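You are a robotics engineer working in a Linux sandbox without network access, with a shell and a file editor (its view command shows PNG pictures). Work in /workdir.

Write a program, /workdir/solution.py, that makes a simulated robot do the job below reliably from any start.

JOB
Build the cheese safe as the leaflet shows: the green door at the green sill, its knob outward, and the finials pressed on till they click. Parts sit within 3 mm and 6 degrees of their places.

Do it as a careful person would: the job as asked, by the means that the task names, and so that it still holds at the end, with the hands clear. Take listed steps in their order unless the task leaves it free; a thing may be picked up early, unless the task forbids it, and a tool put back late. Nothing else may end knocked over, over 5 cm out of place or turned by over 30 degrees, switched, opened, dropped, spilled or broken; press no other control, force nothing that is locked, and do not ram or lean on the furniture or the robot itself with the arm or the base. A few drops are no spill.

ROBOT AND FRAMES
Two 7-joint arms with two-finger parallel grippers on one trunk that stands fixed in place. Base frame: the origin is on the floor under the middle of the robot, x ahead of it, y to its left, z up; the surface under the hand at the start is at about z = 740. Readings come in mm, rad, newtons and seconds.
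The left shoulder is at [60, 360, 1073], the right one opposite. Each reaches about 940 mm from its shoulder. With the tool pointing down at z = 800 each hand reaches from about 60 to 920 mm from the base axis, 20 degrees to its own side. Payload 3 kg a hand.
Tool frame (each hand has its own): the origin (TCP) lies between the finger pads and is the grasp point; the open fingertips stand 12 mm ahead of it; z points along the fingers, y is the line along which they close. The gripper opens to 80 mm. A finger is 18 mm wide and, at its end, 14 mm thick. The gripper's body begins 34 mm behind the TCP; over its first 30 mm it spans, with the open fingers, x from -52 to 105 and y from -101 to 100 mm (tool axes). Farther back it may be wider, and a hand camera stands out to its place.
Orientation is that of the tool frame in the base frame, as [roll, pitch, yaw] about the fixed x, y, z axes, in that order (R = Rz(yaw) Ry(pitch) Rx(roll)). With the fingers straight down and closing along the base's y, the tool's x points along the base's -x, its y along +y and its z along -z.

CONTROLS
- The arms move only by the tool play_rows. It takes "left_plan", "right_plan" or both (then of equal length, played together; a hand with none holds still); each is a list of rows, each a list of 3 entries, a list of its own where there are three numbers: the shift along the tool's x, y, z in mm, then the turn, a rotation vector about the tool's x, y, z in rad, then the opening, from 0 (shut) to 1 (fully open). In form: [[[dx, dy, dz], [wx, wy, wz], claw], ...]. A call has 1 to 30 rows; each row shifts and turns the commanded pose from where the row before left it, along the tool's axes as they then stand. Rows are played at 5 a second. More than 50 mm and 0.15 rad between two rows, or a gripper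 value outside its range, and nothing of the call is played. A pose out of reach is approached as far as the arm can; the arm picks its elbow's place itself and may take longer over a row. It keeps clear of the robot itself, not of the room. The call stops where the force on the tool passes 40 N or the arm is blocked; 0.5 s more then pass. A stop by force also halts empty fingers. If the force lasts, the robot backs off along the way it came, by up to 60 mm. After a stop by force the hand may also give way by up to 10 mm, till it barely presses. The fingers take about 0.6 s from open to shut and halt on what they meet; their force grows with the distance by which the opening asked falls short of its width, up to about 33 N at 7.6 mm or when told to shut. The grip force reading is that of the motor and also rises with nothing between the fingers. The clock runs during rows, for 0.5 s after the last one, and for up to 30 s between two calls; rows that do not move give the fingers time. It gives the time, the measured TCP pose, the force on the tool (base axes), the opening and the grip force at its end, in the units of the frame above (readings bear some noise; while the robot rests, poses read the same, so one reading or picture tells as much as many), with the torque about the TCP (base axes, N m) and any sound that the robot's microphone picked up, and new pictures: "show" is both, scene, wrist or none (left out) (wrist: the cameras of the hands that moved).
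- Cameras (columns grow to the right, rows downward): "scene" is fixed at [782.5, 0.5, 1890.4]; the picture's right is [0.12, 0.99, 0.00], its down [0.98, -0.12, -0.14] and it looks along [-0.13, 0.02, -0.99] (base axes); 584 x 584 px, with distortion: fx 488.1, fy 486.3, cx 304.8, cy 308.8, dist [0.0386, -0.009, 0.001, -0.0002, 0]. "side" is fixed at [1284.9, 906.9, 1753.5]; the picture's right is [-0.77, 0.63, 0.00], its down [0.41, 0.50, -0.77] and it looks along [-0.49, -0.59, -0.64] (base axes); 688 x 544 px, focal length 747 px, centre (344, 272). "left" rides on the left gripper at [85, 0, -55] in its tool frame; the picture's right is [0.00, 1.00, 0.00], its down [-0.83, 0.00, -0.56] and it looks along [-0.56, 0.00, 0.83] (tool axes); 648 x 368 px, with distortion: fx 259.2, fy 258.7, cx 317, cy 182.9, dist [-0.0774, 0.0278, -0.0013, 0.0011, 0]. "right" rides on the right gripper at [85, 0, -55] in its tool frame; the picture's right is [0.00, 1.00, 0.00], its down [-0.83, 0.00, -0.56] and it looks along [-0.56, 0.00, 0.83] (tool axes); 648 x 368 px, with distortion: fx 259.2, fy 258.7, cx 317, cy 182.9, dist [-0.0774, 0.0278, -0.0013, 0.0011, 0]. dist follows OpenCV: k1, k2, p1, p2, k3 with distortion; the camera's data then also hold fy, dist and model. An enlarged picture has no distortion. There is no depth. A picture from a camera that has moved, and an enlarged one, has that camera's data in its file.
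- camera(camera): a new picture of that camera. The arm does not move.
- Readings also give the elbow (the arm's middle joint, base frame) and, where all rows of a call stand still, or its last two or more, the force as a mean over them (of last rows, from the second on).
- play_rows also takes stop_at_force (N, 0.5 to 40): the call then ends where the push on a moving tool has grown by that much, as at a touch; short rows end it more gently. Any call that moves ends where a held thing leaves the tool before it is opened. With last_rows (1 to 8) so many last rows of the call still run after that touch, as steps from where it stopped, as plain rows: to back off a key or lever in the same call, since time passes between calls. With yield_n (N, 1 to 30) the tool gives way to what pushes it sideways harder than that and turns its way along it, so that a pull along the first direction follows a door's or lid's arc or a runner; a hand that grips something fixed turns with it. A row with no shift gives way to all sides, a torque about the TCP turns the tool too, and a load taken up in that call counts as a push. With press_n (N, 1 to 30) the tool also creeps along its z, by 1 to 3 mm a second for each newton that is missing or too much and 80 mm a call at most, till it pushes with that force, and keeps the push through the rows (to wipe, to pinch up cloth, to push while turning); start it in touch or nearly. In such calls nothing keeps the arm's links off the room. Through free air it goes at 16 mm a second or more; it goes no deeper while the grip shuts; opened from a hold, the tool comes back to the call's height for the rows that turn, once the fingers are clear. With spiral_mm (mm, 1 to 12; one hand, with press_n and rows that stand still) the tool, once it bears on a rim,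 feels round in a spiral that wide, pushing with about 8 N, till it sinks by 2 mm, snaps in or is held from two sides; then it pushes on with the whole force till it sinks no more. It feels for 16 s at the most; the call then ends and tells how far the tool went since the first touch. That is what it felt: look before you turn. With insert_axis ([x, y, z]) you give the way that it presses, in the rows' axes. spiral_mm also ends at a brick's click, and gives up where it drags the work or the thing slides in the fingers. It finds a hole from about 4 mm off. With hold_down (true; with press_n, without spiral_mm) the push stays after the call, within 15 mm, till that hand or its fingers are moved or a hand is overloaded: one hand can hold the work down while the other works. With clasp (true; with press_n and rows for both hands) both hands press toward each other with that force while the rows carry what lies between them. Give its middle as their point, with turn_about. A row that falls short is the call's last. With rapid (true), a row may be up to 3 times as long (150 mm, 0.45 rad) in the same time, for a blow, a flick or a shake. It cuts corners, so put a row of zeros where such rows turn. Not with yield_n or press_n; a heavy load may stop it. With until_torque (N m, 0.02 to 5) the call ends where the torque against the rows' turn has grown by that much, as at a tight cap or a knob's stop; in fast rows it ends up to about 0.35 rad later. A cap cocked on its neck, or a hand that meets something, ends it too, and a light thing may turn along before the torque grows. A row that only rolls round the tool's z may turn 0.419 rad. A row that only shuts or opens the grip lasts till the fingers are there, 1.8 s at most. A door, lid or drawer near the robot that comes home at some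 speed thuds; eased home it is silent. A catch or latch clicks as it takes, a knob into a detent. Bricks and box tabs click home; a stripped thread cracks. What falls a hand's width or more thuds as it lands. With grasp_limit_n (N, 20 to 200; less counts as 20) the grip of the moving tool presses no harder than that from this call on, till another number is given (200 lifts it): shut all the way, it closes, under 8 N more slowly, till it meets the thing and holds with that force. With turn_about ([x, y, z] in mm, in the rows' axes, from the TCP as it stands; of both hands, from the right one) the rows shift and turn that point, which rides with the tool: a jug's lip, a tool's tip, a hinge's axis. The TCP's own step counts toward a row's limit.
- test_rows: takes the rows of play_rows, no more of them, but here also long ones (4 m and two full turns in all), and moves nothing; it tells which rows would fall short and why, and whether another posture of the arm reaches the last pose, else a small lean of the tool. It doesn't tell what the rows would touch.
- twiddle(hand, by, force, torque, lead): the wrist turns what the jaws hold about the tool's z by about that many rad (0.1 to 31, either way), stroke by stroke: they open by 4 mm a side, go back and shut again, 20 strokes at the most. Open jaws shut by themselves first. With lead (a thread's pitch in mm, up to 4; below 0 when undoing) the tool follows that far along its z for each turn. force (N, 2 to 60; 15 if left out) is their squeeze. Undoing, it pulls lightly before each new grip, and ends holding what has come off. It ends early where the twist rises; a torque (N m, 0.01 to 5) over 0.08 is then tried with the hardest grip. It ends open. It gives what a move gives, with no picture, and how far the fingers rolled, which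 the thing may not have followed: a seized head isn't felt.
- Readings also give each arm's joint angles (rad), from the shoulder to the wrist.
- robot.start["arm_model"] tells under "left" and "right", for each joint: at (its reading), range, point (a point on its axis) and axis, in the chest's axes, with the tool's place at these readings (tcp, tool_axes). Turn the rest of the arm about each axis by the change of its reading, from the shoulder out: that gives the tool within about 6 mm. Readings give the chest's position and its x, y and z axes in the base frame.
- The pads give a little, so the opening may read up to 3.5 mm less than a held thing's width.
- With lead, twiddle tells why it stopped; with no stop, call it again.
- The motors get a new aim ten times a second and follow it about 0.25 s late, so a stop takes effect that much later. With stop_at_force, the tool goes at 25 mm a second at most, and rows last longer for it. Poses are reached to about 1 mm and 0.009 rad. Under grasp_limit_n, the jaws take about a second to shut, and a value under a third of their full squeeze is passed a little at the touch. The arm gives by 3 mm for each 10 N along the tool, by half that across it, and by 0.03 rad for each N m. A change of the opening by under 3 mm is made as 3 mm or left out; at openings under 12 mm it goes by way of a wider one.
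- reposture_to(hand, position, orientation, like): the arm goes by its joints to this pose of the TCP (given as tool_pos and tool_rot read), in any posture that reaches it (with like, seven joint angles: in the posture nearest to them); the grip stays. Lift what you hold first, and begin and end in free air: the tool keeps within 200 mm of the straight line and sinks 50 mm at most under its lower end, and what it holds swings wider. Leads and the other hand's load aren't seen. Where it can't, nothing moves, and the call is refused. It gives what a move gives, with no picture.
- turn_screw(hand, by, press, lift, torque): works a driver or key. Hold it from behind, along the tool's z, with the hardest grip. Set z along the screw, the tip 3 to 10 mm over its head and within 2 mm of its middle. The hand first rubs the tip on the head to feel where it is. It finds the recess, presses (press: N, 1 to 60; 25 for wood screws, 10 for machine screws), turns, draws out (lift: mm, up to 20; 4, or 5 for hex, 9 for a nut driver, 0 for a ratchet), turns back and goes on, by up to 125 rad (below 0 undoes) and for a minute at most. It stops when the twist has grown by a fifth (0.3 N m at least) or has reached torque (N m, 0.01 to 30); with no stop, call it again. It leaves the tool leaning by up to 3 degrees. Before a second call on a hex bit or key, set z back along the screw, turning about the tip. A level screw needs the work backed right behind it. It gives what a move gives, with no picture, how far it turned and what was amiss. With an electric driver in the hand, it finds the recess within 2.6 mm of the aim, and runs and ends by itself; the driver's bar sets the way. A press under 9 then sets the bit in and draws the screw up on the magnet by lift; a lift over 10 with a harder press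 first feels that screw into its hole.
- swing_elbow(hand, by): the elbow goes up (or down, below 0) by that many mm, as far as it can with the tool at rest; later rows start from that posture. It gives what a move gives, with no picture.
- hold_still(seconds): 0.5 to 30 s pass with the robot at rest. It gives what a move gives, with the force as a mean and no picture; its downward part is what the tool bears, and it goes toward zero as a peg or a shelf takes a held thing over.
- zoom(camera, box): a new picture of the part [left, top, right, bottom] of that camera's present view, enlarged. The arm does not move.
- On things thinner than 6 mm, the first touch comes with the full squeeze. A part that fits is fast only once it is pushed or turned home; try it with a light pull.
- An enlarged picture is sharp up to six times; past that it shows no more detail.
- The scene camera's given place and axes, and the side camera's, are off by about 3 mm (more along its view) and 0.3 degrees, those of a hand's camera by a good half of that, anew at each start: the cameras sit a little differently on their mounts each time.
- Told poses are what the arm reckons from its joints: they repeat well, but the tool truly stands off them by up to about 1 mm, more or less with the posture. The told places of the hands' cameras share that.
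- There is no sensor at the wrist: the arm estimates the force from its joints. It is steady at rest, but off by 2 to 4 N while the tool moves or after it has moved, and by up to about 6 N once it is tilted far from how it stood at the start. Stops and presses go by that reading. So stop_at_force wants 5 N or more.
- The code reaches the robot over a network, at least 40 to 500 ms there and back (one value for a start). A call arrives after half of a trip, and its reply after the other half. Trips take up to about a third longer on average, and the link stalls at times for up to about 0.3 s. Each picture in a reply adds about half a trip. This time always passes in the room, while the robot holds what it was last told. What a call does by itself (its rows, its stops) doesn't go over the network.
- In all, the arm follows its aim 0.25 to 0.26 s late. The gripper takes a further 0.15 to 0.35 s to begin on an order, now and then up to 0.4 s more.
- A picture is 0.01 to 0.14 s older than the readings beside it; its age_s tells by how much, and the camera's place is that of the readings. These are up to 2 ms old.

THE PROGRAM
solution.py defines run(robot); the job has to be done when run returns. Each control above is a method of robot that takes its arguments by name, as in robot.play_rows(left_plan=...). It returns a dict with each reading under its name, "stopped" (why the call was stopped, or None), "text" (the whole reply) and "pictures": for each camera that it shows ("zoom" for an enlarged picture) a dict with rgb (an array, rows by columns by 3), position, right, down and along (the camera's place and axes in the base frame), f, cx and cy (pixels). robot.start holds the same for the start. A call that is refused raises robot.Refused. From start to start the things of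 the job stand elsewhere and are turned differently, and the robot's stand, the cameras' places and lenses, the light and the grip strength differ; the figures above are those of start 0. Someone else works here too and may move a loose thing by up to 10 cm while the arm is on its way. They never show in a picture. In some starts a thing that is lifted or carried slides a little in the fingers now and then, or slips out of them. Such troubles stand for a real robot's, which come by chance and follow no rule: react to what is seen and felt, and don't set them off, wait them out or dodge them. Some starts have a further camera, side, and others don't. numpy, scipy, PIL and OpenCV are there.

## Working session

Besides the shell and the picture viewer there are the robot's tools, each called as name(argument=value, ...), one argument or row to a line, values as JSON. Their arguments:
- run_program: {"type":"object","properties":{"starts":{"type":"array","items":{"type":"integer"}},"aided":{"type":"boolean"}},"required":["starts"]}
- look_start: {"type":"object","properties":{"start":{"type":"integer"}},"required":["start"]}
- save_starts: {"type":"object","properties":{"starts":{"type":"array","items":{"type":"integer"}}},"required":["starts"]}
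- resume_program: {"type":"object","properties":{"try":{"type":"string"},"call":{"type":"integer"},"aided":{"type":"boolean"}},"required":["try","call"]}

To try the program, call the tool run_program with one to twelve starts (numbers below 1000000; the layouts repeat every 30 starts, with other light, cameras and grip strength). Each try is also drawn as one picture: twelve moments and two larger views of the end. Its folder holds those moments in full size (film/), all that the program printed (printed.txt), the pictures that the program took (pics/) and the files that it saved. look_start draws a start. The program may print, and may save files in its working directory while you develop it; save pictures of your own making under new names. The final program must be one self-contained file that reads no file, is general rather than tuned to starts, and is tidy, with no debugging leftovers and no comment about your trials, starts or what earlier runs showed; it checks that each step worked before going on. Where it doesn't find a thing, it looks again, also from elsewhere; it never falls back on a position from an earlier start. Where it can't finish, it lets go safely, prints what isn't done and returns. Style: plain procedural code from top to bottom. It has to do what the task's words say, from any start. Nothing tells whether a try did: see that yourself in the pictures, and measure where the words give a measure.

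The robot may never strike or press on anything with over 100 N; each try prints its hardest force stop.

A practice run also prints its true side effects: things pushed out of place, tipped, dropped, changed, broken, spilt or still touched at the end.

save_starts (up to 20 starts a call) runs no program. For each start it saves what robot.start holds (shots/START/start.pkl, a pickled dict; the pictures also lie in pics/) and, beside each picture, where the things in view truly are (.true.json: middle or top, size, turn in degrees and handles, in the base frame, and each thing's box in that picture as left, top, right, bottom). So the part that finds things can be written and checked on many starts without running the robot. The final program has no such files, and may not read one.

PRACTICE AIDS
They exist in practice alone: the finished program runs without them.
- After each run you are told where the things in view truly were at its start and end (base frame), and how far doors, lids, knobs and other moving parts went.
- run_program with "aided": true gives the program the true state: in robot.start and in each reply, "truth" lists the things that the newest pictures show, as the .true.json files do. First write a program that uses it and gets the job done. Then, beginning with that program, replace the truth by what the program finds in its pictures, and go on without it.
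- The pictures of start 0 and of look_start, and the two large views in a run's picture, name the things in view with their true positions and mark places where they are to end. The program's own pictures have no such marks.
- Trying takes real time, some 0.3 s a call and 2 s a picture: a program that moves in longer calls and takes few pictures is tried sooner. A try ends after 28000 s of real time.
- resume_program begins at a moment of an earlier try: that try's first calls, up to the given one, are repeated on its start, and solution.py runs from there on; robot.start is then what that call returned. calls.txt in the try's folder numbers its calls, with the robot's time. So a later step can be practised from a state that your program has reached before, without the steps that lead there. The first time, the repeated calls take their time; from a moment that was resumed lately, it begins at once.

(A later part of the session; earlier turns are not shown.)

```bash
cd /workdir; ls; wc -l src/*.py; grep -n "^def " src/g_job.py | tr '\n' ' ' | cut -c1-6000
```

```text
__pycache__
base.py
build.sh
clouds
dev
dev_old
dump.py
e1.py
e2.py
e3.py
e4.py
e5.py
e6.py
e7.py
e8.py
ed.py
lib.py
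mc.py
mc2.py
mc3.py
mc4.py
mcf.py
mcf2.py
mkcloud.py
mkset.py
new_search.py
o1.txt
o2.txt
par.sh
pics
postset.pkl
runs
sheet.py
shots
solution.py
src
src_v10
src_v3
src_v4
src_v5
src_v6
src_v7
src_v8
src_v9
start0
stats_.py
t1.py
t10.py
t11.py
t12.py
t13.py
t14.py
t15.py
t16.py
t17.py
t18.py
t19.py
t2.py
t20.py
t21.py
t22.py
t23.py
t24.py
t25.py
t26.py
t27.py
t28.py
t29.py
t3.py
t30.py
t31.py
t32.py
t33.py
t34.py
t35.py
t36.py
t37.py
t38.py
t39.py
t4.py
t40.py
t41.py
t42.py
t43.py
t44.py
t45.py
t46.py
t47.py
t48.py
t49.py
t5.py
t50.py
t51.py
t52.py
t53.py
t54.py
t55.py
t56.py
t57.py
t58.py
t59.py
t6.py
t60.py
t61.py
t62.py
t63.py
t7.py
t70.py
t71.py
t72.py
t73.py
t74.py
t75.py
t76.py
t77.py
t78.py
t79.py
t8.py
t80.py
t81.py
t82.py
t83.py
t84.py
t85.py
t86.py
t87.py
t88.py
t9.py
t_kin.py
tune.py
v1.py
vf.py
viz.py
   252 src/a_geometry.py
   216 src/b_vision.py
   221 src/c_search.py
   248 src/d_arm.py
   240 src/e_motion.py
   305 src/f_find.py
   744 src/g_job.py
  2226 total
5:def grips_of(height, yaws, tilts, turns, thick, offset=0, cost=0): 11:def side_grips(height, yaws, tilts, turns, cost=0): 16:def slab_grips(kind, yaws): 22:def rough_grips(name): 58:def move_held(name, pose, step=FAST): 64:def easiest(costs): 74:def approach(name, plans): 86:def last_look(name, hand): 102:def close_on(name, hand, pose, thick): 110:def take(name, plan): 129:def measure(name, bearer, seat, earlier=()): 140:def measure_panel(name, bearer): 151:def between_posts(seat, hand): 163:def come_over(name, pose): 178:def enters(name, bearer): 189:def lower(name, goal, entry, started=lambda: True): 202:def feel_in(name, bearer, seat, entry): 221:def slide_in(name, bearer, seat, entry): 238:def straighten(name, slot): 255:def let_go(name, opening): 262:def bear_down(hand, force, clicks=np.inf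): 271:def press(hand, clicks, force): 278:def press_head(name): 291:def set_in(name, plan): 309:def set_in_rack(name, plan): 316:def set_down(name, plan): 332:def meeting_costs(hand, poses): 338:def setting_costs(hand, poses): 343:def hand_over(name, grips): 374:def pass_and_set_in(name, plan): 393:def put_back(name): 418:def free_hands(): 428:def uncovered(name, poses): 434:def plans_to_seats(name, seat_costs): 441:def supposing(poses, question): 452:def plans_to_pass(name): 458:def can_lift(name): 462:def room_choices(name, possible): 475:def plans_to_ledge(name): 481:def barred_later(name, pose): 487:def plans_aside(name): 503:def carry_out(name, plans): 511:def carry_first(choices): 522:def carry_next(choices): 527:def drag(hand, start, change, force): 543:def drag_plan(name): 568:def drag_out(name): 584:def get_at(name): 589:def seat_choices(kind): 597:def read_posts(names): 608:def place_posts(): 619:def place_roof(): 626:def place_finials(): 638:def press_finials(): 647:def clear_strays(): 657:def draw_floor_near(force): 682:def take_stock(round_number): 707:def build(): 722:def run(robot): 
```

```bash
cd /workdir; grep -v "^TRUTH\|^FOUND" runs/042_start6/log.txt | cut -c1-170 | head -120
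```

```text
      true#1 pan [420, -810, 905] 90
    fit0 comb [0] s0.71 d[0.3, 0.1, -2.2] r[0.0, 0.0, -0.0] -> [369.4, 621.6, 1162.1] y109.8 l150.2
    fit1 comb [1] s0.74 d[-0.1, 0.8, 1.7] r[-0.0, 0.0, 0.0] -> [369.5, -618.9, 1158.2] y-110.0 l149.9
      true#9 board [620, -195, 754] 90
    fit2 comb* [2, 3, 4, 5, 6, 7] s0.39 d[-0.5, -1.9, -1.2] r[0.0, -0.0, -0.9] -> [615.8, 72.2, 762.8] y-91.9 l0.0
    fit3 comb* [2, 3, 4, 5, 6, 7] s0.32 d[0.0, 0.6, -0.7] r[-0.0, 0.0, -0.1] -> [619.2, -196.1, 739.3] y0.0 l0.0
    fit4 comb* [2, 3, 4, 5, 6, 7] s0.39 d[0.2, -0.4, -1.0] r[0.0, 0.0, -0.1] -> [619.5, 347.9, 739.0] y3.2 l0.0
      true#16 napkin [402, -334, 765] 0
      true#28 t-shirt [348, 54, 772] 0
    fit_post from [606.0, -133.0, 764.0] a80 mid [592.5, -134.2, 771.4] z[-1.0, -0.02, 0.03] x[-0.03, -0.06, -1.0]
    fit_post from [614.0, -130.0, 763.0] a80 mid [592.3, -134.2, 771.6] z[-1.0, -0.02, 0.03] x[-0.03, -0.06, -1.0]
    fit_post from [420.0, -312.0, 779.0] a12 mid [418.6, -332.9, 776.7] z[-0.14, -0.99, 0.1] x[-0.17, -0.07, -0.98]
    fit_post from [425.0, -333.0, 773.0] a14 mid [419.3, -359.0, 770.5] z[0.27, 0.96, -0.06] x[0.77, -0.25, -0.59]
    fit_post from [427.0, 31.0, 752.0] a-19 mid [427.3, 52.2, 754.3] z[-0.01, 1.0, -0.01] x[0.8, 0.0, -0.6]
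    fit_post from [600.0, -134.0, 771.0] a71 mid [598.3, -136.7, 767.3] z[-1.0, -0.0, -0.03] x[-0.0, 1.0, -0.01]
    #44 r [606.9, -132.8, 789.6] F[-0.4, 1.4, -1.1] w0.0 {'stop_at_force': 6} | stopped in row 7 (right hand): TOUCH
      true#46 door [821, -234, 821] 90; panel [669, -235, 821] 90 t7; panel [605, -235, 821] 90
      true#47 panel [606, -235, 821] 90
DRAG #48 right tilt 16 want [140.0, 1.0, 0.0] made [138.0, 1.0, 0.0]
      true#52 board [619, 349, 751] 93
    fit5 comb* [20, 21, 22, 23, 24, 25] s0.34 d[0.1, -0.6, -0.9] r[0.0, -0.0, 0.3] -> [615.2, 72.2, 763.1] y-91.6 l0.0
    fit6 comb* [20, 21, 22, 23, 24, 25] s0.30 d[91.0, -0.3, -1.0] r[-0.0, -0.0, -0.1] -> [710.1, -196.4, 739.0] y-0.1 l0.0
    fit7 comb* [20, 21, 22, 23, 24, 25] s0.39 d[-0.4, 0.7, -1.3] r[0.0, -0.0, 0.1] -> [619.1, 348.6, 738.7] y3.3 l0.0
    fit_post from [745.0, -136.0, 764.0] a68 mid [731.2, -135.1, 765.1] z[-1.0, -0.02, -0.01] x[0.01, -0.93, 0.36]
    fit_post from [749.0, -132.0, 762.0] a68 mid [731.1, -135.1, 765.1] z[-1.0, -0.02, -0.01] x[0.01, -0.93, 0.36]
    fit_post from [765.0, -236.0, 878.0] a86 mid [759.7, -227.7, 874.4] z[-0.0, -1.0, 0.0] x[0.69, -0.0, -0.72]
    fit_post from [661.0, -235.0, 871.0] a73 mid [655.3, -196.9, 868.0] z[0.0, 1.0, -0.01] x[0.88, 0.0, 0.47]
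    fit_post from [760.0, -220.0, 874.0] a-25 mid [762.7, -197.5, 870.8] z[-0.01, -1.0, -0.0] x[-0.73, 0.01, -0.68]
Taking stock again: a post was not found
    fit8 comb* [40, 41, 42, 43, 44, 45] s0.36 d[0.4, 0.4, -0.6] r[-0.0, -0.0, -0.2] -> [615.7, 71.8, 763.4] y-91.8 l0.0
    fit9 comb* [40, 41, 42, 43, 44, 45] s0.31 d[-0.4, -0.1, -0.7] r[-0.0, 0.0, 0.0] -> [709.8, -196.5, 739.3] y-0.1 l0.0
    fit10 comb* [40, 41, 42, 43, 44, 45] s0.40 d[-0.3, -0.2, -1.1] r[0.0, 0.0, 0.0] -> [618.8, 348.3, 738.9] y3.4 l0.0
    fit_post from [760.0, -220.0, 874.0] a-2 mid [754.5, -194.9, 872.6] z[-0.02, -1.0, -0.01] x[0.88, -0.02, 0.47]
    fit_post from [749.0, -131.0, 762.0] a95 mid [733.2, -130.0, 763.2] z[-1.0, -0.01, -0.01] x[-0.01, 0.98, 0.22]
    fit_post from [765.0, -231.0, 876.0] a17 mid [759.1, -213.5, 882.4] z[-0.02, -1.0, 0.0] x[0.07, 0.0, 1.0]
    fit_post from [763.0, -239.0, 804.0] a3 mid [761.6, -218.7, 808.8] z[-0.01, -0.98, -0.2] x[-0.74, -0.13, 0.66]
    fit_post from [741.0, -130.0, 763.0] a297 mid [733.2, -132.5, 761.2] z[-1.0, -0.02, 0.0] x[-0.02, 1.0, 0.02]
    #133 r [711.7, -132.0, 788.7] F[1.2, 0.6, 0.7] w0.0 {'stop_at_force': 6} | stopped in row 8 (right hand): TOUCH
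      true#134 door [724, -241, 821] 89 t4; panel [652, -241, 821] 89 t7; panel [509, -236, 821] 89 t4
      true#135 door [723, -241, 821] 89 t4; panel [650, -241, 821] 89 t7; panel [508, -237, 821] 89 t4
DRAG #136 right tilt 8 want [-140.0, -3.0, 0.0] made [-138.0, -4.0, 1.0]
    fit11 comb* [60, 61, 62, 63, 64, 65] s0.33 d[0.1, 0.1, -1.1] r[0.0, -0.0, -0.8] -> [615.8, 71.7, 762.9] y-92.5 l0.0
    fit12 comb* [60, 61, 62, 63, 64, 65] s0.28 d[-95.8, -3.8, -0.3] r[0.0, -0.0, -1.1] -> [614.0, -200.1, 739.7] y-1.2 l0.0
    fit13 comb* [60, 61, 62, 63, 64, 65] s0.40 d[-0.6, 0.3, -1.1] r[0.0, 0.0, -0.1] -> [618.3, 348.6, 738.9] y3.3 l0.0
    fit14 post [66, 69, 72] s0.57 d[1.1, 0.3, -0.1] r[-0.0, 0.0, -1.1] -> [533.4, -4.4, 763.9] y-3.6 l0.0
    fit_post from [603.0, -136.0, 764.0] a100 mid [628.2, -135.3, 763.7] z[-1.0, 0.0, -0.01] x[0.0, 1.0, -0.02]
    fit_post from [628.0, -138.0, 762.0] a91 mid [629.5, -135.3, 769.9] z[-1.0, -0.01, -0.03] x[0.0, 0.91, -0.42]
    fit_post from [420.0, 10.0, 748.0] a-54 mid [429.5, 21.1, 748.4] z[-0.39, -0.92, 0.02] x[-0.89, 0.38, 0.27]
    fit_post from [408.0, 30.0, 773.0] a-12 mid [397.7, 63.2, 788.8] z[-0.19, 0.89, 0.42] x[0.97, 0.23, -0.04]
    fit_post from [379.0, 23.0, 781.0] a-17 mid [386.7, 58.7, 802.6] z[0.27, 0.82, 0.49] x[-0.14, 0.54, -0.83]
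    fit_post from [636.0, -135.0, 764.0] a171 mid [628.7, -137.2, 761.7] z[-1.0, -0.0, 0.01] x[-0.01, 0.01, -1.0]
    #183 r [695.8, -134.4, 789.8] F[0.1, 0.7, 0.4] w0.0 {'stop_at_force': 6} | stopped in row 7 (right hand): TOUCH
      true#184 door [817, -240, 820] 89 t7; panel [742, -241, 821] 89 t7; panel [658, -239, 821] 89 t7; panel [602, -238, 821] 89 t7; board [700, -199, 754] 89; board [88
      true#185 board [701, -199, 754] 89
DRAG #186 right tilt 16 want [110.0, 0.0, 0.0] made [110.0, 1.0, 0.0]
    fit15 comb* [80, 81, 82, 83, 84, 85] s0.35 d[-0.3, -0.1, -0.9] r[-0.0, -0.0, 0.0] -> [615.7, 72.0, 763.1] y-92.5 l0.0
    fit16 comb* [80, 81, 82, 83, 84, 85] s0.25 d[97.4, 1.5, -0.3] r[0.0, 0.0, 0.1] -> [711.5, -200.7, 739.7] y-1.1 l0.0
    fit17 comb* [80, 81, 82, 83, 84, 85] s0.40 d[0.1, -0.0, -1.2] r[0.0, 0.0, 0.0] -> [618.3, 348.6, 738.8] y3.3 l0.0
    fit_post from [747.0, -136.0, 764.0] a82 mid [716.3, -140.3, 764.8] z[-1.0, -0.0, -0.01] x[0.01, -0.35, -0.94]
    fit_post from [734.0, -136.0, 764.0] a83 mid [716.6, -140.3, 764.7] z[-1.0, -0.0, -0.01] x[0.01, -0.35, -0.94]
    fit_post from [656.0, -238.0, 869.0] a72 mid [661.9, -202.6, 873.4] z[0.01, 1.0, -0.01] x[0.4, -0.02, -0.91]
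    fit_post from [725.0, -140.0, 765.0] a158 mid [723.5, -136.9, 759.8] z[-1.0, -0.02, 0.02] x[-0.01, 1.0, 0.04]
    #232 r [701.0, -134.4, 789.8] F[-0.1, 0.1, -0.8] w0.0 {'stop_at_force': 6} | stopped in row 8 (right hand): TOUCH
      true#234 door [719, -240, 820] 90 t7; panel [643, -242, 821] 90 t7; panel [503, -240, 821] 90 t7
      true#235 door [716, -240, 820] 90 t7; panel [640, -241, 821] 90 t7; panel [500, -241, 821] 90 t7
DRAG #236 right tilt 16 want [-140.0, -2.0, 0.0] made [-137.0, -3.0, -0.0]
    fit18 comb* [100, 101, 102, 103, 104, 105] s0.37 d[-0.1, -1.2, -0.8] r[0.0, -0.0, 0.8] -> [614.6, 72.1, 763.2] y-91.7 l0.0
    fit19 comb* [100, 101, 102, 103, 104, 105] s0.26 d[-94.8, -2.9, -0.7] r[0.0, 0.0, 1.6] -> [616.6, -201.7, 739.3] y0.5 l0.0
    fit20 comb* [100, 101, 102, 103, 104, 105] s0.40 d[0.0, 0.0, -1.1] r[0.0, 0.0, -0.0] -> [618.3, 348.6, 738.9] y3.2 l0.0
    fit21 post [106, 109, 112] s0.49 d[2.2, 0.3, -1.2] r[0.0, 0.0, -0.6] -> [534.4, -5.3, 762.8] y-2.3 l0.0
    fit_post from [595.0, -139.0, 764.0] a98 mid [586.1, -142.0, 763.5] z[-1.0, -0.02, 0.0] x[-0.02, 0.95, -0.3]
    fit_post from [599.0, -139.0, 762.0] a86 mid [586.2, -142.0, 763.5] z[-1.0, -0.02, 0.0] x[-0.02, 0.95, -0.31]
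    fit_post from [421.0, 6.0, 748.0] a-36 mid [424.3, 50.7, 748.4] z[0.22, 0.97, 0.01] x[0.82, -0.18, -0.55]
    fit_post from [418.0, -319.0, 781.0] a7 mid [420.6, -332.9, 784.4] z[0.01, -1.0, 0.06] x[-0.83, -0.04, -0.55]
    fit_post from [415.0, 51.0, 752.0] a-17 mid [420.3, 26.9, 760.0] z[-0.33, 0.94, -0.12] x[0.73, 0.18, -0.66]
    fit_post from [594.0, -142.0, 764.0] a242 mid [586.3, -140.1, 762.1] z[-1.0, -0.02, 0.0] x[-0.02, 1.0, 0.02]
    #282 r [525.9, -137.8, 791.7] F[-0.5, 3.0, -0.5] w0.0 {'stop_at_force': 6} | stopped in row 7 (right hand): TOUCH
      true#283 panel [501, -241, 821] 90 t7
      true#284 panel [641, -241, 821] 90 t7
DRAG #286 right tilt 56 want [-50.0, -1.0, 0.0] made [-49.0, -3.0, -2.0]
    fit22 comb* [120, 121, 122, 123, 124, 125] s0.36 d[0.0, 0.1, -0.8] r[0.0, -0.0, 0.0] -> [614.7, 72.0, 763.2] y-91.7 l0.0
    fit23 comb* [120, 121, 122, 123, 124, 125] s0.27 d[-2.7, -0.1, -0.6] r[-0.0, 0.0, -0.3] -> [613.9, -201.9, 739.4] y0.1 l0.0
    fit24 comb* [120, 121, 122, 123, 124, 125] s0.40 d[0.2, -0.0, -1.1] r[0.0, 0.0, -0.0] -> [618.6, 348.6, 738.9] y3.2 l0.0
    fit25 post [126, 129, 132] s0.61 d[1.8, -0.7, -1.2] r[-0.0, 0.0, -0.3] -> [534.2, -6.3, 762.8] y-2.0 l0.0
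    fit_post from [545.0, -143.0, 762.0] a71 mid [588.3, -144.8, 757.9] z[1.0, 0.01, -0.01] x[0.02, -0.95, 0.3]
    fit_post from [587.0, -140.0, 763.0] a111 mid [585.9, -142.3, 761.7] z[-1.0, -0.02, 0.01] x[-0.02, 0.99, -0.16]
    fit_post from [416.0, -314.0, 779.0] a-3 mid [418.0, -349.8, 776.3] z[-0.02, -1.0, 0.08] x[-0.48, -0.06, -0.88]
    fit_post from [400.0, -380.0, 776.0] a3 mid [399.4, -367.8, 783.9] z[-0.17, -0.93, -0.33] x[-0.83, 0.31, -0.47]
    fit_post from [380.0, -380.0, 772.0] a9 mid [390.0, -358.9, 775.4] z[-0.45, -0.83, -0.32] x[-0.83, 0.26, 0.49]
    fit_post from [594.0, -142.0, 762.0] a219 mid [584.8, -137.8, 765.8] z[-1.0, -0.02, -0.01] x[-0.02, 1.0, 0.03]
    #333 l [525.7, -136.1, 790.3] F[-0.3, -0.4, 0.3] w0.0 {'stop_at_force': 6} | stopped in row 8 (left hand): TOUCH
DRAG #336 left tilt 56 want [-50.0, -1.0, 0.0] made [-50.0, -0.0, -0.0]
    fit26 comb* [140, 141, 142, 143, 144, 145] s0.35 d[-0.0, -0.1, -0.9] r[-0.0, 0.0, 0.0] -> [614.6, 72.1, 763.1] y-91.7 l0.0
    fit27 comb* [140, 141, 142, 143, 144, 145] s0.27 d[1.1, 0.1, -1.1] r[-0.0, 0.0, 0.2] -> [615.0, -201.7, 738.9] y0.3 l0.0
    fit28 comb* [140, 141, 142, 143, 144, 145] s0.39 d[-0.2, 0.0, -1.1] r[0.0, 0.0, -0.0] -> [618.3, 348.6, 738.9] y3.2 l0.0
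    fit29 post [146, 149, 152] s0.63 d[1.2, 1.1, 0.0] r[-0.0, -0.0, -1.1] -> [533.6, -4.5, 764.0] y-2.7 l0.0
    fit_post from [542.0, -138.0, 764.0] a60 mid [586.9, -140.7, 764.0] z[1.0, 0.03, 0.03] x[0.02, -0.94, 0.35]
    fit_post from [595.0, -141.0, 764.0] a97 mid [585.0, -137.8, 765.3] z[-1.0, -0.03, -0.02] x[-0.03, 1.0, -0.01]
    fit_post from [425.0, -316.0, 778.0] a11 mid [428.6, -291.4, 777.4] z[-0.07, -1.0, 0.06] x[0.35, -0.08, -0.93]
    fit_post from [428.0, 12.0, 750.0] a-48 mid [427.2, 30.2, 752.4] z[-0.22, -0.98, -0.02] x[-0.61, 0.16, -0.77]
    fit_post from [411.0, -299.0, 776.0] a-9 mid [408.2, -324.1, 783.6] z[0.16, 0.96, -0.21] x[0.83, -0.25, -0.5]
    fit_post from [593.0, -138.0, 765.0] a226 mid [585.7, -140.4, 761.5] z[-1.0, -0.02, 0.0] x[-0.02, 1.0, 0.01]
      true#382 panel [641, -242, 821] 90 t7
    #382 l [525.8, -138.7, 790.6] F[0.4, -0.7, 1.6] w0.0 {'stop_at_force': 6} | stopped in row 8 (left hand): TOUCH
DRAG #385 left tilt 56 want [-50.0, -1.0, 0.0] made [-50.0, -1.0, 0.0]
    fit30 comb* [160, 161, 162, 163, 164, 165] s0.36 d[-0.0, -0.1, -1.0] r[0.0, -0.0, -0.1] -> [614.6, 72.1, 763.0] y-91.7 l0.0
    fit31 comb* [160, 161, 162, 163, 164, 165] s0.27 d[-1.3, 0.0, -0.7] r[-0.0, -0.0, -0.3] -> [613.7, -201.7, 739.3] y0.0 l0.0
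    fit32 comb* [160, 161, 162, 163, 164, 165] s0.40 d[0.0, -0.0, -1.3] r[0.0, 0.0, 0.0] -> [618.3, 348.6, 738.7] y3.2 l0.0
    fit33 post [166, 169, 172] s0.56 d[1.2, 1.0, -0.2] r[0.0, 0.0, -0.2] -> [533.5, -4.4, 763.8] y-1.9 l0.0
    fit_post from [544.0, -141.0, 764.0] a55 mid [587.9, -138.3, 764.7] z[1.0, 0.02, -0.0] x[0.02, -1.0, 0.06]
    fit_post from [599.0, -136.0, 763.0] a67 mid [586.6, -137.2, 767.0] z[-1.0, -0.03, -0.0] x[0.01, -0.08, -1.0]
    fit_post from [385.0, -13.0, 751.0] a-61 mid [410.8, -14.6, 756.2] z[-0.98, -0.21, -0.05] x[-0.16, 0.88, -0.44]
    fit_post from [370.0, -8.0, 756.0] a-57 mid [341.8, -0.2, 756.1] z[-0.93, 0.34, 0.12] x[0.32, 0.93, -0.16]
    fit_post from [414.0, -315.0, 783.0] a14 mid [418.3, -335.0, 784.6] z[-0.1, -0.99, 0.1] x[-0.8, 0.02, -0.6]
    fit_post from [595.0, -137.0, 767.0] a141 mid [585.2, -140.5, 762.0] z[-1.0, -0.02, 0.0] x[-0.0, -0.06, -1.0]
    #431 l [525.7, -140.8, 790.6] F[-1.5, -0.9, 0.3] w0.0 {'stop_at_force': 6} | stopped in row 9 (left hand): TOUCH
DRAG #434 left tilt 56 want [-50.0, -1.0, 0.0] made [-51.0, -2.0, -0.0]
    fit34 comb* [180, 181, 182, 183, 184, 185] s0.36 d[0.1, 0.1, -1.0] r[0.0, -0.0, 0.0] -> [614.7, 72.0, 763.0] y-91.7 l0.0
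    fit35 comb* [180, 181, 182, 183, 184, 185] s0.27 d[0.4, -0.1, -0.9] r[-0.0, 0.0, 0.4] -> [614.1, -201.8, 739.1] y0.4 l0.0
    fit36 comb* [180, 181, 182, 183, 184, 185] s0.41 d[0.2, 0.0, -1.3] r[0.0, 0.0, -0.0] -> [618.5, 348.6, 738.7] y3.2 l0.0
```

```bash
cd /workdir; sed -n 1,400p src/g_job.py
```

```text
# ---------------------------------------------------------------- the job

def grips_of(height, yaws, tilts, turns, thick, offset=0, cost=0):
    """Grips at a height on a thing's axis, offset toward the camera; tilt 0 is along that axis, and above 0 the camera dips."""
    return [(cost + min((tilt / 25) ** 2, 4), shift(0, 0, height) @ turn("z", yaw) @ DOWN @ shift(offset, 0, 0) @ turn("y", -tilt), turns, thick)
            for yaw in yaws for tilt in tilts]


def side_grips(height, yaws, tilts, turns, cost=0):
    """Grips from the side, short enough of the axis for the fingertips to clear what the thing lies on."""
    return [grip for sign in (-1, 1) for grip in grips_of(height, yaws, sign * np.array(tilts), turns, 24, sign * 5.5, cost)]


def slab_grips(kind, yaws):
    """The pads go under the top rail, beside the door's knob, so that the rail rests on them; failing that, on the rail."""
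    return (grips_of(112, yaws, (0, 8, -8, 14, -14), TURNS[kind], 2, 23)
            + grips_of(129, yaws, (0, 10, 20, -15, -30), TURNS[kind], 6, 23, 4))


def rough_grips(name):
    """Families of grips on a finial from above, at any angle to its axis."""
    pose = THINGS[name]["pose"]
    middle = inverse(pose) @ along(UP, carry(pose, FINIAL_MIDDLE), pose[:3, 2])
    return [(height + 8 * np.sin(2 * yaw * DEG) ** 2 + abs(roll) / 5,
             each_of([middle @ shift(0, 0, height) @ turn("z", yaw)], spins(180), [DOWN @ turn("y", tilt) @ turn("x", roll) for tilt in range(-60, 61, 10)]),
             np.eye(4), FINIAL_HIGH * abs(np.sin(yaw * DEG)) + 24 * abs(np.cos(yaw * DEG)))
            for height in (5, 9) for yaw in range(0, 180, 15) for roll in (0, -12, 12)]


SQUARE = (0, 90, 180, 270)
GRIPS = {"post": grips_of(135, SQUARE, (0, 15, -15, -30), TURNS["post"], 24),
         "panel": slab_grips("panel", (90,)),
         "door": slab_grips("door", (90, 270)),
         "roof": grips_of(32, (0,), (0,), TURNS["roof"], 26) + grips_of(32, (0,), (15, -15, -30), TURNS["roof"], 26, 0, 1.5),
         "finial": grips_of(17, (0,), (0, 20, -20, -40), TURNS["finial"], 24) + grips_of(23, (0,), (0,), spins(15), 24, 0, 2)}
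FALLEN_POST_GRIPS = [grip for height, tilts, cost in (
    (138, (20, 45, 60, 70, 80, 90), 5), (124, (45, 60, 75, 90), 4), (100, (60, 75, 90), 4), (60, (90, 105, 120), 1),
    (35, (90, 105, 120), 0), (14, (90, 100, 110, 120, 135), 1), (2, (90, 100, 110, 120, 135), 2))
    for grip in side_grips(height, SQUARE, tilts, TURNS["post"], cost)]
ALL_POST_GRIPS = each_of([shift(0, 0, height) for height in range(2, 139, 8)], [grip[1] for grip in side_grips(0, SQUARE, range(20, 161, 10), None)])
HEMMED_POST_GRIPS = [(abs(skew) / 4, ALL_POST_GRIPS, turn("z", skew), 24 + abs(skew) / 3) for skew in (0, -11, 11, -22, 22)]
LOW_POST_GRIPS = [grip for height in (8, 75) for grip in grips_of(height, SQUARE, (90, -90, 120, -120), TURNS["post"], 24)]
LYING_FINIAL_GRIPS = side_grips(16, (0,), (60, 70, 80, 90), spins(180))
UPENDED_FINIAL_GRIPS = side_grips(16, (0,), (120, 135, 150), spins(30))
LEDGES = [turn("z", yaw) @ shift(82, y, ROOF_TOP) for yaw in SQUARE for y in (-25, 0, 25)]
# How high over its seat a part may first touch, and from how high it is measured against the safe.
ENTRY = {"post": TENON, "panel": POST_HIGH, "door": POST_HIGH, "roof": PIN_TOP - POST_HIGH, "finial": PIN_TOP - ROOF_TOP}
HOVER = {"post": 60, "panel": PIN_TOP + 25, "door": PIN_TOP + 25, "roof": 45, "finial": 30}
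PROBES = [(0, 0), (1.5, 0), (-1.5, 0), (0, 1.5), (0, -1.5), (3, 0), (-3, 0), (1.5, 1.5), (-1.5, -1.5), (1.5, -1.5), (-1.5, 1.5),
          (0, 3), (0, -3), (4.5, 0), (-4.5, 0)]
MEETING = shift(560, 0, TABLE + 420)   # where the hands pass a post
ROUNDS = 40           # how often the work may be taken up again in all
PATIENCE = 8          # and how often without a part coming into place


def move_held(name, pose, step=FAST):
    """Moves the hand so that the thing it holds comes to the pose."""
    hand = THINGS[name]["on"]
    move(hand, pose @ inverse(THINGS[name]["pose"]) @ tool(hand), step=step)


def easiest(costs):
    """Of each hand's costs, the hand and the choice that cost least; the other hand is parked."""
    costs = np.array([costs[hand] for hand in HANDS])
    if not np.isfinite(costs).any():
        raise Trouble("no hand reaches there")
    which, best = np.unravel_index((costs + variety(costs.shape)).argmin(), costs.shape)
    park(HANDS[1 - which])
    return HANDS[which], best


def approach(name, plans):
    """Goes over the thing for the first plan that the arm can follow, and gives that plan."""
    for plan in islice(plans, 10):
        hand = plan["hand"]
        park(other_hand(hand))
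        STATE["opening"][hand] = plan["opening"]
        travel(hand, aloft(hand, plan["pick"]), plan["posture"])
        if reaches(hand, plan["path"]):
            return plan
    raise Trouble(f"there is no way to move the {name}")


def last_look(name, hand):
    """Puts right where a thing is from just over it."""
    thing, views = THINGS[name], [look(hand, room_of(name, 10))]
    kind, axes = thing["kind"], frame(None, room_of(name).mean(0))
    if kind in FLAT:
        refit(name, views, (6, 6, 0.5, 0, 0, 4), axes, [thing["pose"] @ turn("y", tip) for tip in (0, -7, 7)])
        thing["pose"] = levelled(thing["pose"])
    else:
        refit(name, views, (6, 6, 2, 0, 0, 0 if kind == "finial" and upright(name) else 4), axes)
    if kind == "finial":
        rest_finial(name)
    if kind == "door" and agreement(views, KNOB, thing["pose"] @ turn("z", 180)) > max(agreement(views, KNOB, thing["pose"]), 0):
        thing["pose"] = thing["pose"] @ turn("z", 180)
        raise Trouble("the door's knob is on its other side")


def close_on(name, hand, pose, thick):
    if feel_to(hand, pose, 10) > 3:
        raise Trouble(f"the fingers met something near the {name}")
    set_jaws(hand, 0)
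    if not max(min(thick, 24) - 5, 1) < reading(hand, "width") < thick + 3:
        raise Trouble(f"the fingers did not close on the {name}")


def take(name, plan):
    """Picks a thing up as planned and carries it over its goal."""
    hand, slant, thing = plan["hand"], plan["slant"], THINGS[name]
    on_thing = inverse(thing["pose"]) @ plan["pick"]
    distance = max(room_of(name)[:, 2].max() + 32 - plan["pick"][2, 3], slant)
    hover = backed(plan["pick"], distance, slant)
    move(hand, at_height(hover, max(hover[2, 3], CLEAR)), step=30)
    come_down(hand, hover)
    last_look(name, hand)
    pick = thing["pose"] @ on_thing
    move(hand, backed(pick, distance - 10, slant), step=SLOW)
    close_on(name, hand, pick, plan["thick"])
    thing.update(way_back=dict(plan, home=inverse(THINGS["rack"]["pose"]) @ thing["pose"], bearer=thing["on"]), on=hand, pose=tool(hand) @ inverse(plan["grip"]))
    drawn = STATE["aim"][hand] @ shift(0, 0, -slant)
    move(hand, drawn, raised(drawn, 25), step=6)
    rise(hand, plan["high"])
    move(hand, *plan["across"])


def measure(name, bearer, seat, earlier=()):
    """Measures the held part and, unless that hides it, what is to bear it, in one picture."""
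    hand, kind = THINGS[name]["on"], THINGS[name]["kind"]
    mouth = carry(THINGS[bearer]["pose"] @ seat, corners_of([box((-60, 60), (-60, 60), (0, ENTRY[kind]))]))
    views = [look(hand, np.vstack([room_of(name, 8), mouth]))]
    refit_held(name, views)
    if kind != "roof":
        refit_bearer(bearer, [*earlier, *views])
    return views


def measure_panel(name, bearer):
    """Measures a held panel and what is to bear it. The other hand's camera sees its face; its own sees it
    edge-on, which tells best where it is sideways."""
    hand = THINGS[name]["on"]
    own = look(hand)
    refit_bearer(bearer, [own])
    across = look_across(other_hand(hand), np.vstack([room_of(name, 30), room_of(bearer)]), THINGS[name]["pose"][:3, 0])
    refit_held(name, [own, in_step(across, bearer)])
    refit(name, [own], (0, 3, 0, 2, 0, 1.5), tool(hand), least=0)


def between_posts(seat, hand):
    """A panel's seat put right to where the tops of its two posts are seen, as these may lean a little."""
    tops = []
    for end in carry(seat, [(0, -PITCH, 0), (0, PITCH, 0)]):
        post = min(named("post"), key=lambda name: np.linalg.norm(THINGS[name]["pose"][:3, 3] - end))
        pose = THINGS[post]["pose"]
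        view = look(hand, carry(pose, corners_of([box((-25, 25), (-25, 25), (100, PIN_TOP))])))
        seen, support = fit([view], POST_TOP, pose, (3, 3, 0, 0, 0, 2), None, boxes_but(post))
        tops.append((seen if support > 0.4 else pose)[:3, 3])
    return along(UP, np.mean(tops, 0), np.cross(tops[1] - tops[0], UP))


def come_over(name, pose):
    """Brings the held thing down exactly to a pose, and tells whether nothing was in its way.
    Friction leaves the arm a little off, but alike each time it comes down."""
    thing, hand = THINGS[name], THINGS[name]["on"]
    if feel_to(hand, pose @ inverse(thing["pose"]) @ tool(hand), 10) > 4:
        return False
    for _ in range(3):
        change = at_height(levelled(pose), 0) @ inverse(at_height(levelled(thing["pose"]), 0))
        if np.abs(carry(change, room_of(name)) - room_of(name)).max() < 0.4:
            break
        aim = change @ STATE["aim"][hand]
        move(hand, raised(aim, 6), aim, step=GENTLE)
    return True


def enters(name, bearer):
    """Lowers a held panel a little and looks whether both corners went down.
    One that catches turns it in the fingers, with a force too small to feel."""
    thing, hand = THINGS[name], THINGS[name]["on"]
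    before = carry(thing["pose"], PANEL_FEET)
    if feel_to(hand, raised(STATE["aim"][hand], -12), 8, 2) > 3:
        return False
    measure_panel(name, bearer)
    return (before - carry(thing["pose"], PANEL_FEET))[:, 2].min() > 9.5


def lower(name, goal, entry, started=lambda: True):
    """Lowers the held thing on to the goal and tells whether it got there; if not, it is lifted clear again."""
    thing, hand = THINGS[name], THINGS[name]["on"]
    if come_over(name, raised(goal, entry + 4)) and started():
        feel_to(hand, raised(STATE["aim"][hand], goal[2, 3] - thing["pose"][2, 3] - 9), 8)
    height = thing["pose"][2, 3] - goal[2, 3]
    if abs(height) > 6:
        move(hand, raised(STATE["aim"][hand], max(HOVER[thing["kind"]] - height, 6)), step=SLOW)
    if height < -6:
        raise Trouble(f"there is nothing under the {name}")
    return height < 6


def feel_in(name, bearer, seat, entry):
    """Brings a held post, roof or finial into a seat; after a miss it is measured again and tried a little aside.
    A post is measured where its end shows against the dark of the socket."""
    thing, hand = THINGS[name], THINGS[name]["on"]
    from_high = measure(name, bearer, seat)
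    for attempt, (ahead, aside) in enumerate(PROBES[:1] + PROBES):
        hover = (HOVER[thing["kind"]] + 7 * (attempt % 3)) * UP
        if thing["kind"] == "post":
            sight = camera_view(hand)["pose"][:3, 3] - thing["pose"][:3, 3]
            sight -= 12 * unit(sight * [1, 1, 0])
            hover = sight * hover[2] / sight[2] - 12 * unit(sight * [1, 1, 0])
        move_held(name, shift(*hover) @ THINGS[bearer]["pose"] @ seat, 25)
        measure(name, bearer, seat, from_high if thing["kind"] == "finial" else [])
        side = unit(tool(hand)[:3, 1] * [1, 1, 0])
        if lower(name, shift(*(ahead * np.cross(side, UP) + aside * side)) @ THINGS[bearer]["pose"] @ seat, entry):
            return
    raise Trouble(f"the {name} would not go in")


def slide_in(name, bearer, seat, entry):
    """Brings a held panel into its grooves or its slot. It is measured from beside them, where it hides neither post."""
    thing, hand = THINGS[name], THINGS[name]["on"]
    shoulder = carry(inverse(THINGS[bearer]["pose"] @ seat), STATE["arm"][hand]["points"][1])
    for aside, ahead in PROBES:
        move_held(name, THINGS[bearer]["pose"] @ seat @ shift(np.copysign(40, shoulder[0]), 0, HOVER["panel"]), 25)
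        measure_panel(name, bearer)
        goal = THINGS[bearer]["pose"] @ seat
        if gaps((goal @ inverse(thing["pose"]) @ tool(hand))[None], PALM, obstacles_but(name))[0] < 0 or lean(thing["pose"]) > 18:
            raise Trouble(f"the {name} has swung in the fingers")
        goal = (between_posts(goal, hand) if bearer == "floor" else goal) @ shift(aside, ahead, 0)
        move_held(name, raised(goal, HOVER["panel"]), 20)
        if lower(name, goal, entry, partial(enters, name, bearer)):
            return
    raise Trouble(f"the {name} would not go in")


def straighten(name, slot):
    """Stands a panel that has swung in the fingers on its low corner, beside its slot in the rack, and rolls it upright."""
    thing, hand = THINGS[name], THINGS[name]["on"]
    foot = PANEL_FEET[carry(thing["pose"], PANEL_FEET)[:, 2].argmin()]
    inward = np.sign(carry(inverse(slot), THINGS["rack"]["pose"][:3, 3])[0])
    spot = carry(slot, foot + [20 * inward, 0, SLOT_DEEP])
    move(hand, shift(*(spot - carry(thing["pose"], foot)) * [1, 1, 0]) @ STATE["aim"][hand], step=20)
    if not 2 < feel_to(hand, raised(STATE["aim"][hand], spot[2] - carry(thing["pose"], foot)[2] - 10), 6) < 16:
        rise(hand, tool(hand)[2, 3] + 150, SLOW)
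        raise Trouble(f"the {name} did not touch the rack where it should")
    corner, start = thing["pose"] @ shift(*foot), STATE["aim"][hand]
    rolled = sweep(corner, levelled(corner), 0, 12) @ inverse(corner)
    play(hand, [frame(start[:3, :3], point) for point in carry_each(rolled, start[:3, 3])], GENTLE, press_n=12)
    thing["pose"] = rolled[-1] @ corner @ shift(*-foot)
    move(hand, raised(STATE["aim"][hand], HOVER["panel"] - SLOT_DEEP), step=20)


def let_go(name, opening):
    hand = THINGS[name]["on"]
    THINGS[name]["on"] = None
    set_jaws(hand, opening)
    move(hand, backed(STATE["aim"][hand], 40), step=SLOW)


def bear_down(hand, force, clicks=np.inf):
    """Pushes down from a light touch, harder and harder, up to the force or till more than so many clicks were heard."""
    touch = STATE["aim"][hand]
    for depth in range(2, 36, 2):
        if STATE["clicks"] > clicks or reading(hand, "force")[2] > force or play(hand, [raised(touch, -depth)], step=1.5):
            break
        STATE["aim"][hand] = raised(touch, -depth)


def press(hand, clicks, force):
    """Presses on a finial till it clicks, and eases off without pulling on it."""
    touch = STATE["aim"][hand]
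    bear_down(hand, force, clicks)
    play(hand, [at_height(touch, tool(hand)[2, 3])], step=GENTLE)


def press_head(name):
    """Presses a finial that sits on its pin with the shut fingertips."""
    head, clicks = carry(THINGS[name]["pose"], [0, 0, FINIAL_HIGH + 12]), STATE["clicks"]
    poses = np.concatenate([shift(*head) @ spins(30) @ DOWN @ turn("y", tilt) for tilt in (0, 15, -15, 30)])
    hand, best = easiest({hand: pose_costs(hand, poses, 0, obstacles_but(name)) + np.repeat([0, 1, 1, 3], 12) for hand in HANDS})
    STATE["opening"][hand] = 0
    travel(hand, aloft(hand, poses[best]))
    move(hand, raised(poses[best], 40), raised(poses[best], 15), step=25)
    feel_to(hand, raised(poses[best], -4), 6, GENTLE)
    press(hand, clicks, 40)
    move(hand, raised(STATE["aim"][hand], 30), step=SLOW)


def set_in(name, plan):
    """Puts the held part into its place in the safe, lets go and looks whether it sits there or has stuck higher up."""
    hand, thing, clicks = plan["hand"], THINGS[name], STATE["clicks"]
    kind = thing["kind"]
    seat = inverse(THINGS["floor"]["pose"]) @ plan["place"] @ inverse(plan["grip"])
    (slide_in if kind in FLAT else feel_in)(name, "floor", seat, ENTRY[kind])
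    if kind == "finial":
        press(hand, clicks, 30)
    let_go(name, plan["opening"])
    thing.update(pose=THINGS["floor"]["pose"] @ seat, read=False, clicked=STATE["clicks"] > clicks)
    starts = [raised(thing["pose"], height) for height in (0, *np.arange(10, min(ENTRY[kind], 30) + 5, 6))]
    views = [look(hand, room_of(name, 15))] + ([in_step(look(other_hand(hand), room_of(name, 60)), "floor")] if kind in FLAT else [])
    refit(name, views, (3, 3, 3, 1, 1, 0 if kind == "finial" else 2), None, starts, 0.2)
    if not note_seat(name):
        raise Trouble(f"the {name} does not sit in its place")
    STATE["setbacks"] = 0


def set_in_rack(name, plan):
    slot = inverse(THINGS["rack"]["pose"]) @ plan["place"] @ inverse(plan["grip"])
    feel_in(name, "rack", slot, SLOT_DEEP)
    let_go(name, plan["opening"])
    THINGS[name].update(pose=THINGS["rack"]["pose"] @ slot, on="rack", read=False)


def set_down(name, plan):
    """Sets a held finial down on the planned spot and looks how it has come to rest."""
    hand, goal = plan["hand"], plan["place"] @ inverse(plan["grip"])
    over = raised(goal, 45) @ inverse(THINGS[name]["pose"]) @ tool(hand)
    move(hand, at_height(over, max(over[2, 3], CLEAR)), step=25)
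    come_down(hand, over)
    if lean(goal) < 1:
        refit_held(name, [look(hand, room_of(name, 15))])
        if not lower(name, goal, 6):
            raise Trouble(f"something is in the way of the {name}")
    else:
        feel_to(hand, raised(STATE["aim"][hand], -53), 7)
    let_go(name, plan["opening"])
    inspect_finial(name)


def meeting_costs(hand, poses):
    """What it costs this hand to come to each pose, along its fingers and from its own side."""
    costs = sum(pose_costs(hand, poses @ shift(0, 0, -back), OPEN, obstacles_but()) for back in (0, 190))
    return np.where(poses[:, 1, 2] * SIDE[hand] < 0.1, costs + 2 * poses[:, 2, 2] ** 2, np.inf)


def setting_costs(hand, poses):
    """What it costs this hand to come down on each pose with a post."""
    return sum(pose_costs(hand, raised(poses, height), 44, obstacles_but()) for height in (0, 190))


def hand_over(name, grips):
    """Passes a held post to the other hand, which takes it by the easiest of the grips; gives that grip."""
    thing, hand = THINGS[name], PALM + finger_boxes(50)
    giver, taker = thing["on"], other_hand(thing["on"])
    offers = np.array([MEETING @ turn("z", yaw) @ turn("x", tip) @ turn("z", side) @ DOWN
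                       for yaw in (0, -30, 30) for tip in range(-90, 91, 15) for side in (-90, 90)])
    takes = inverse(tool(giver)) @ thing["pose"] @ np.array([grip[1] for grip in grips])
    costs = np.array([grip[0] + 3 * take[2, 2] + 60 / gap + meeting_costs(taker, offers @ take) if gap > 15 else np.full(len(offers), np.inf)
                      for grip, take, gap in zip(grips, takes, gaps(takes, hand, hand))]) + meeting_costs(giver, offers)
    if not np.isfinite(costs).any():
        raise Trouble(f"the hands cannot pass the {name}")
    which, offer = np.unravel_index((costs + variety(costs.shape)).argmin(), costs.shape)
    grip = grips[which][1]
    move(giver, at_height(aloft(giver, STATE["aim"][giver]), MEETING[2, 3]))
    travel(giver, offers[offer])
    STATE["opening"][taker] = 50
    travel(taker, thing["pose"] @ grip @ shift(0, 0, -190))
    try:
        move(taker, thing["pose"] @ grip @ shift(0, 0, -80), step=25)
        refit_held(name, [look(camera, room_of(name, 15)) for camera in HANDS])
        move(taker, thing["pose"] @ grip @ shift(0, 0, -55), step=SLOW)
        close_on(name, taker, thing["pose"] @ grip, 24)
        thing.update(on=taker, pose=tool(taker) @ inverse(grip), way_back=None)
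    finally:
        empty = taker if thing["on"] == giver else giver
        set_jaws(empty, 50)
        play(empty, [STATE["aim"][empty] @ shift(0, 0, -190)], 20)
        park(empty)
    return grip


def pass_and_set_in(name, plan):
    """Passes a held post from hand to hand till one that reaches a free seat has it by its top, and puts it in."""
    seats, height = THINGS["floor"]["pose"] @ np.array(SEATS["post"])[free_seats("post")], plan["grip"][2, 3]
    seats = seats[uncovered(name, seats)]
    grips = {hand: [(cost + setting_costs(hand, seats @ grip).min(initial=np.inf), grip) for cost, grip, _, _ in GRIPS["post"]] for hand in HANDS}
    able = [hand for hand in HANDS if min(cost for cost, _ in grips[hand]) < np.inf]
    if not able:
        raise Trouble(f"no hand reaches a seat for the {name}")
    while height > 80 or other_hand(THINGS[name]["on"]) not in able:
        height = hand_over(name, LOW_POST_GRIPS)[2, 3]
    hand = other_hand(THINGS[name]["on"])
    grip = hand_over(name, grips[hand])
    place = seats[setting_costs(hand, seats @ grip).argmin()] @ grip
    postures, costs = postures_for(STATE["arm"][hand], place[None])
    travel(hand, at_height(aloft(hand, place), MEETING[2, 3]), postures[0, costs.argmin()])
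    move(hand, raised(place, 190))
    set_in(name, {"hand": hand, "place": place, "grip": grip, "opening": 44})


def put_back(name):
    """Returns a held thing to where it was taken; if that has failed before, sets it down where it is."""
    thing = THINGS[name]
    hand, plan = thing["on"], thing["way_back"]
    if thing["kind"] not in FLAT or STATE["setbacks"] > PATIENCE:
        thing["way_back"] = None
    if plan:
        high = max(carrying_height(name, dict(plan, grip=inverse(thing["pose"]) @ tool(hand))), plan["high"])
```

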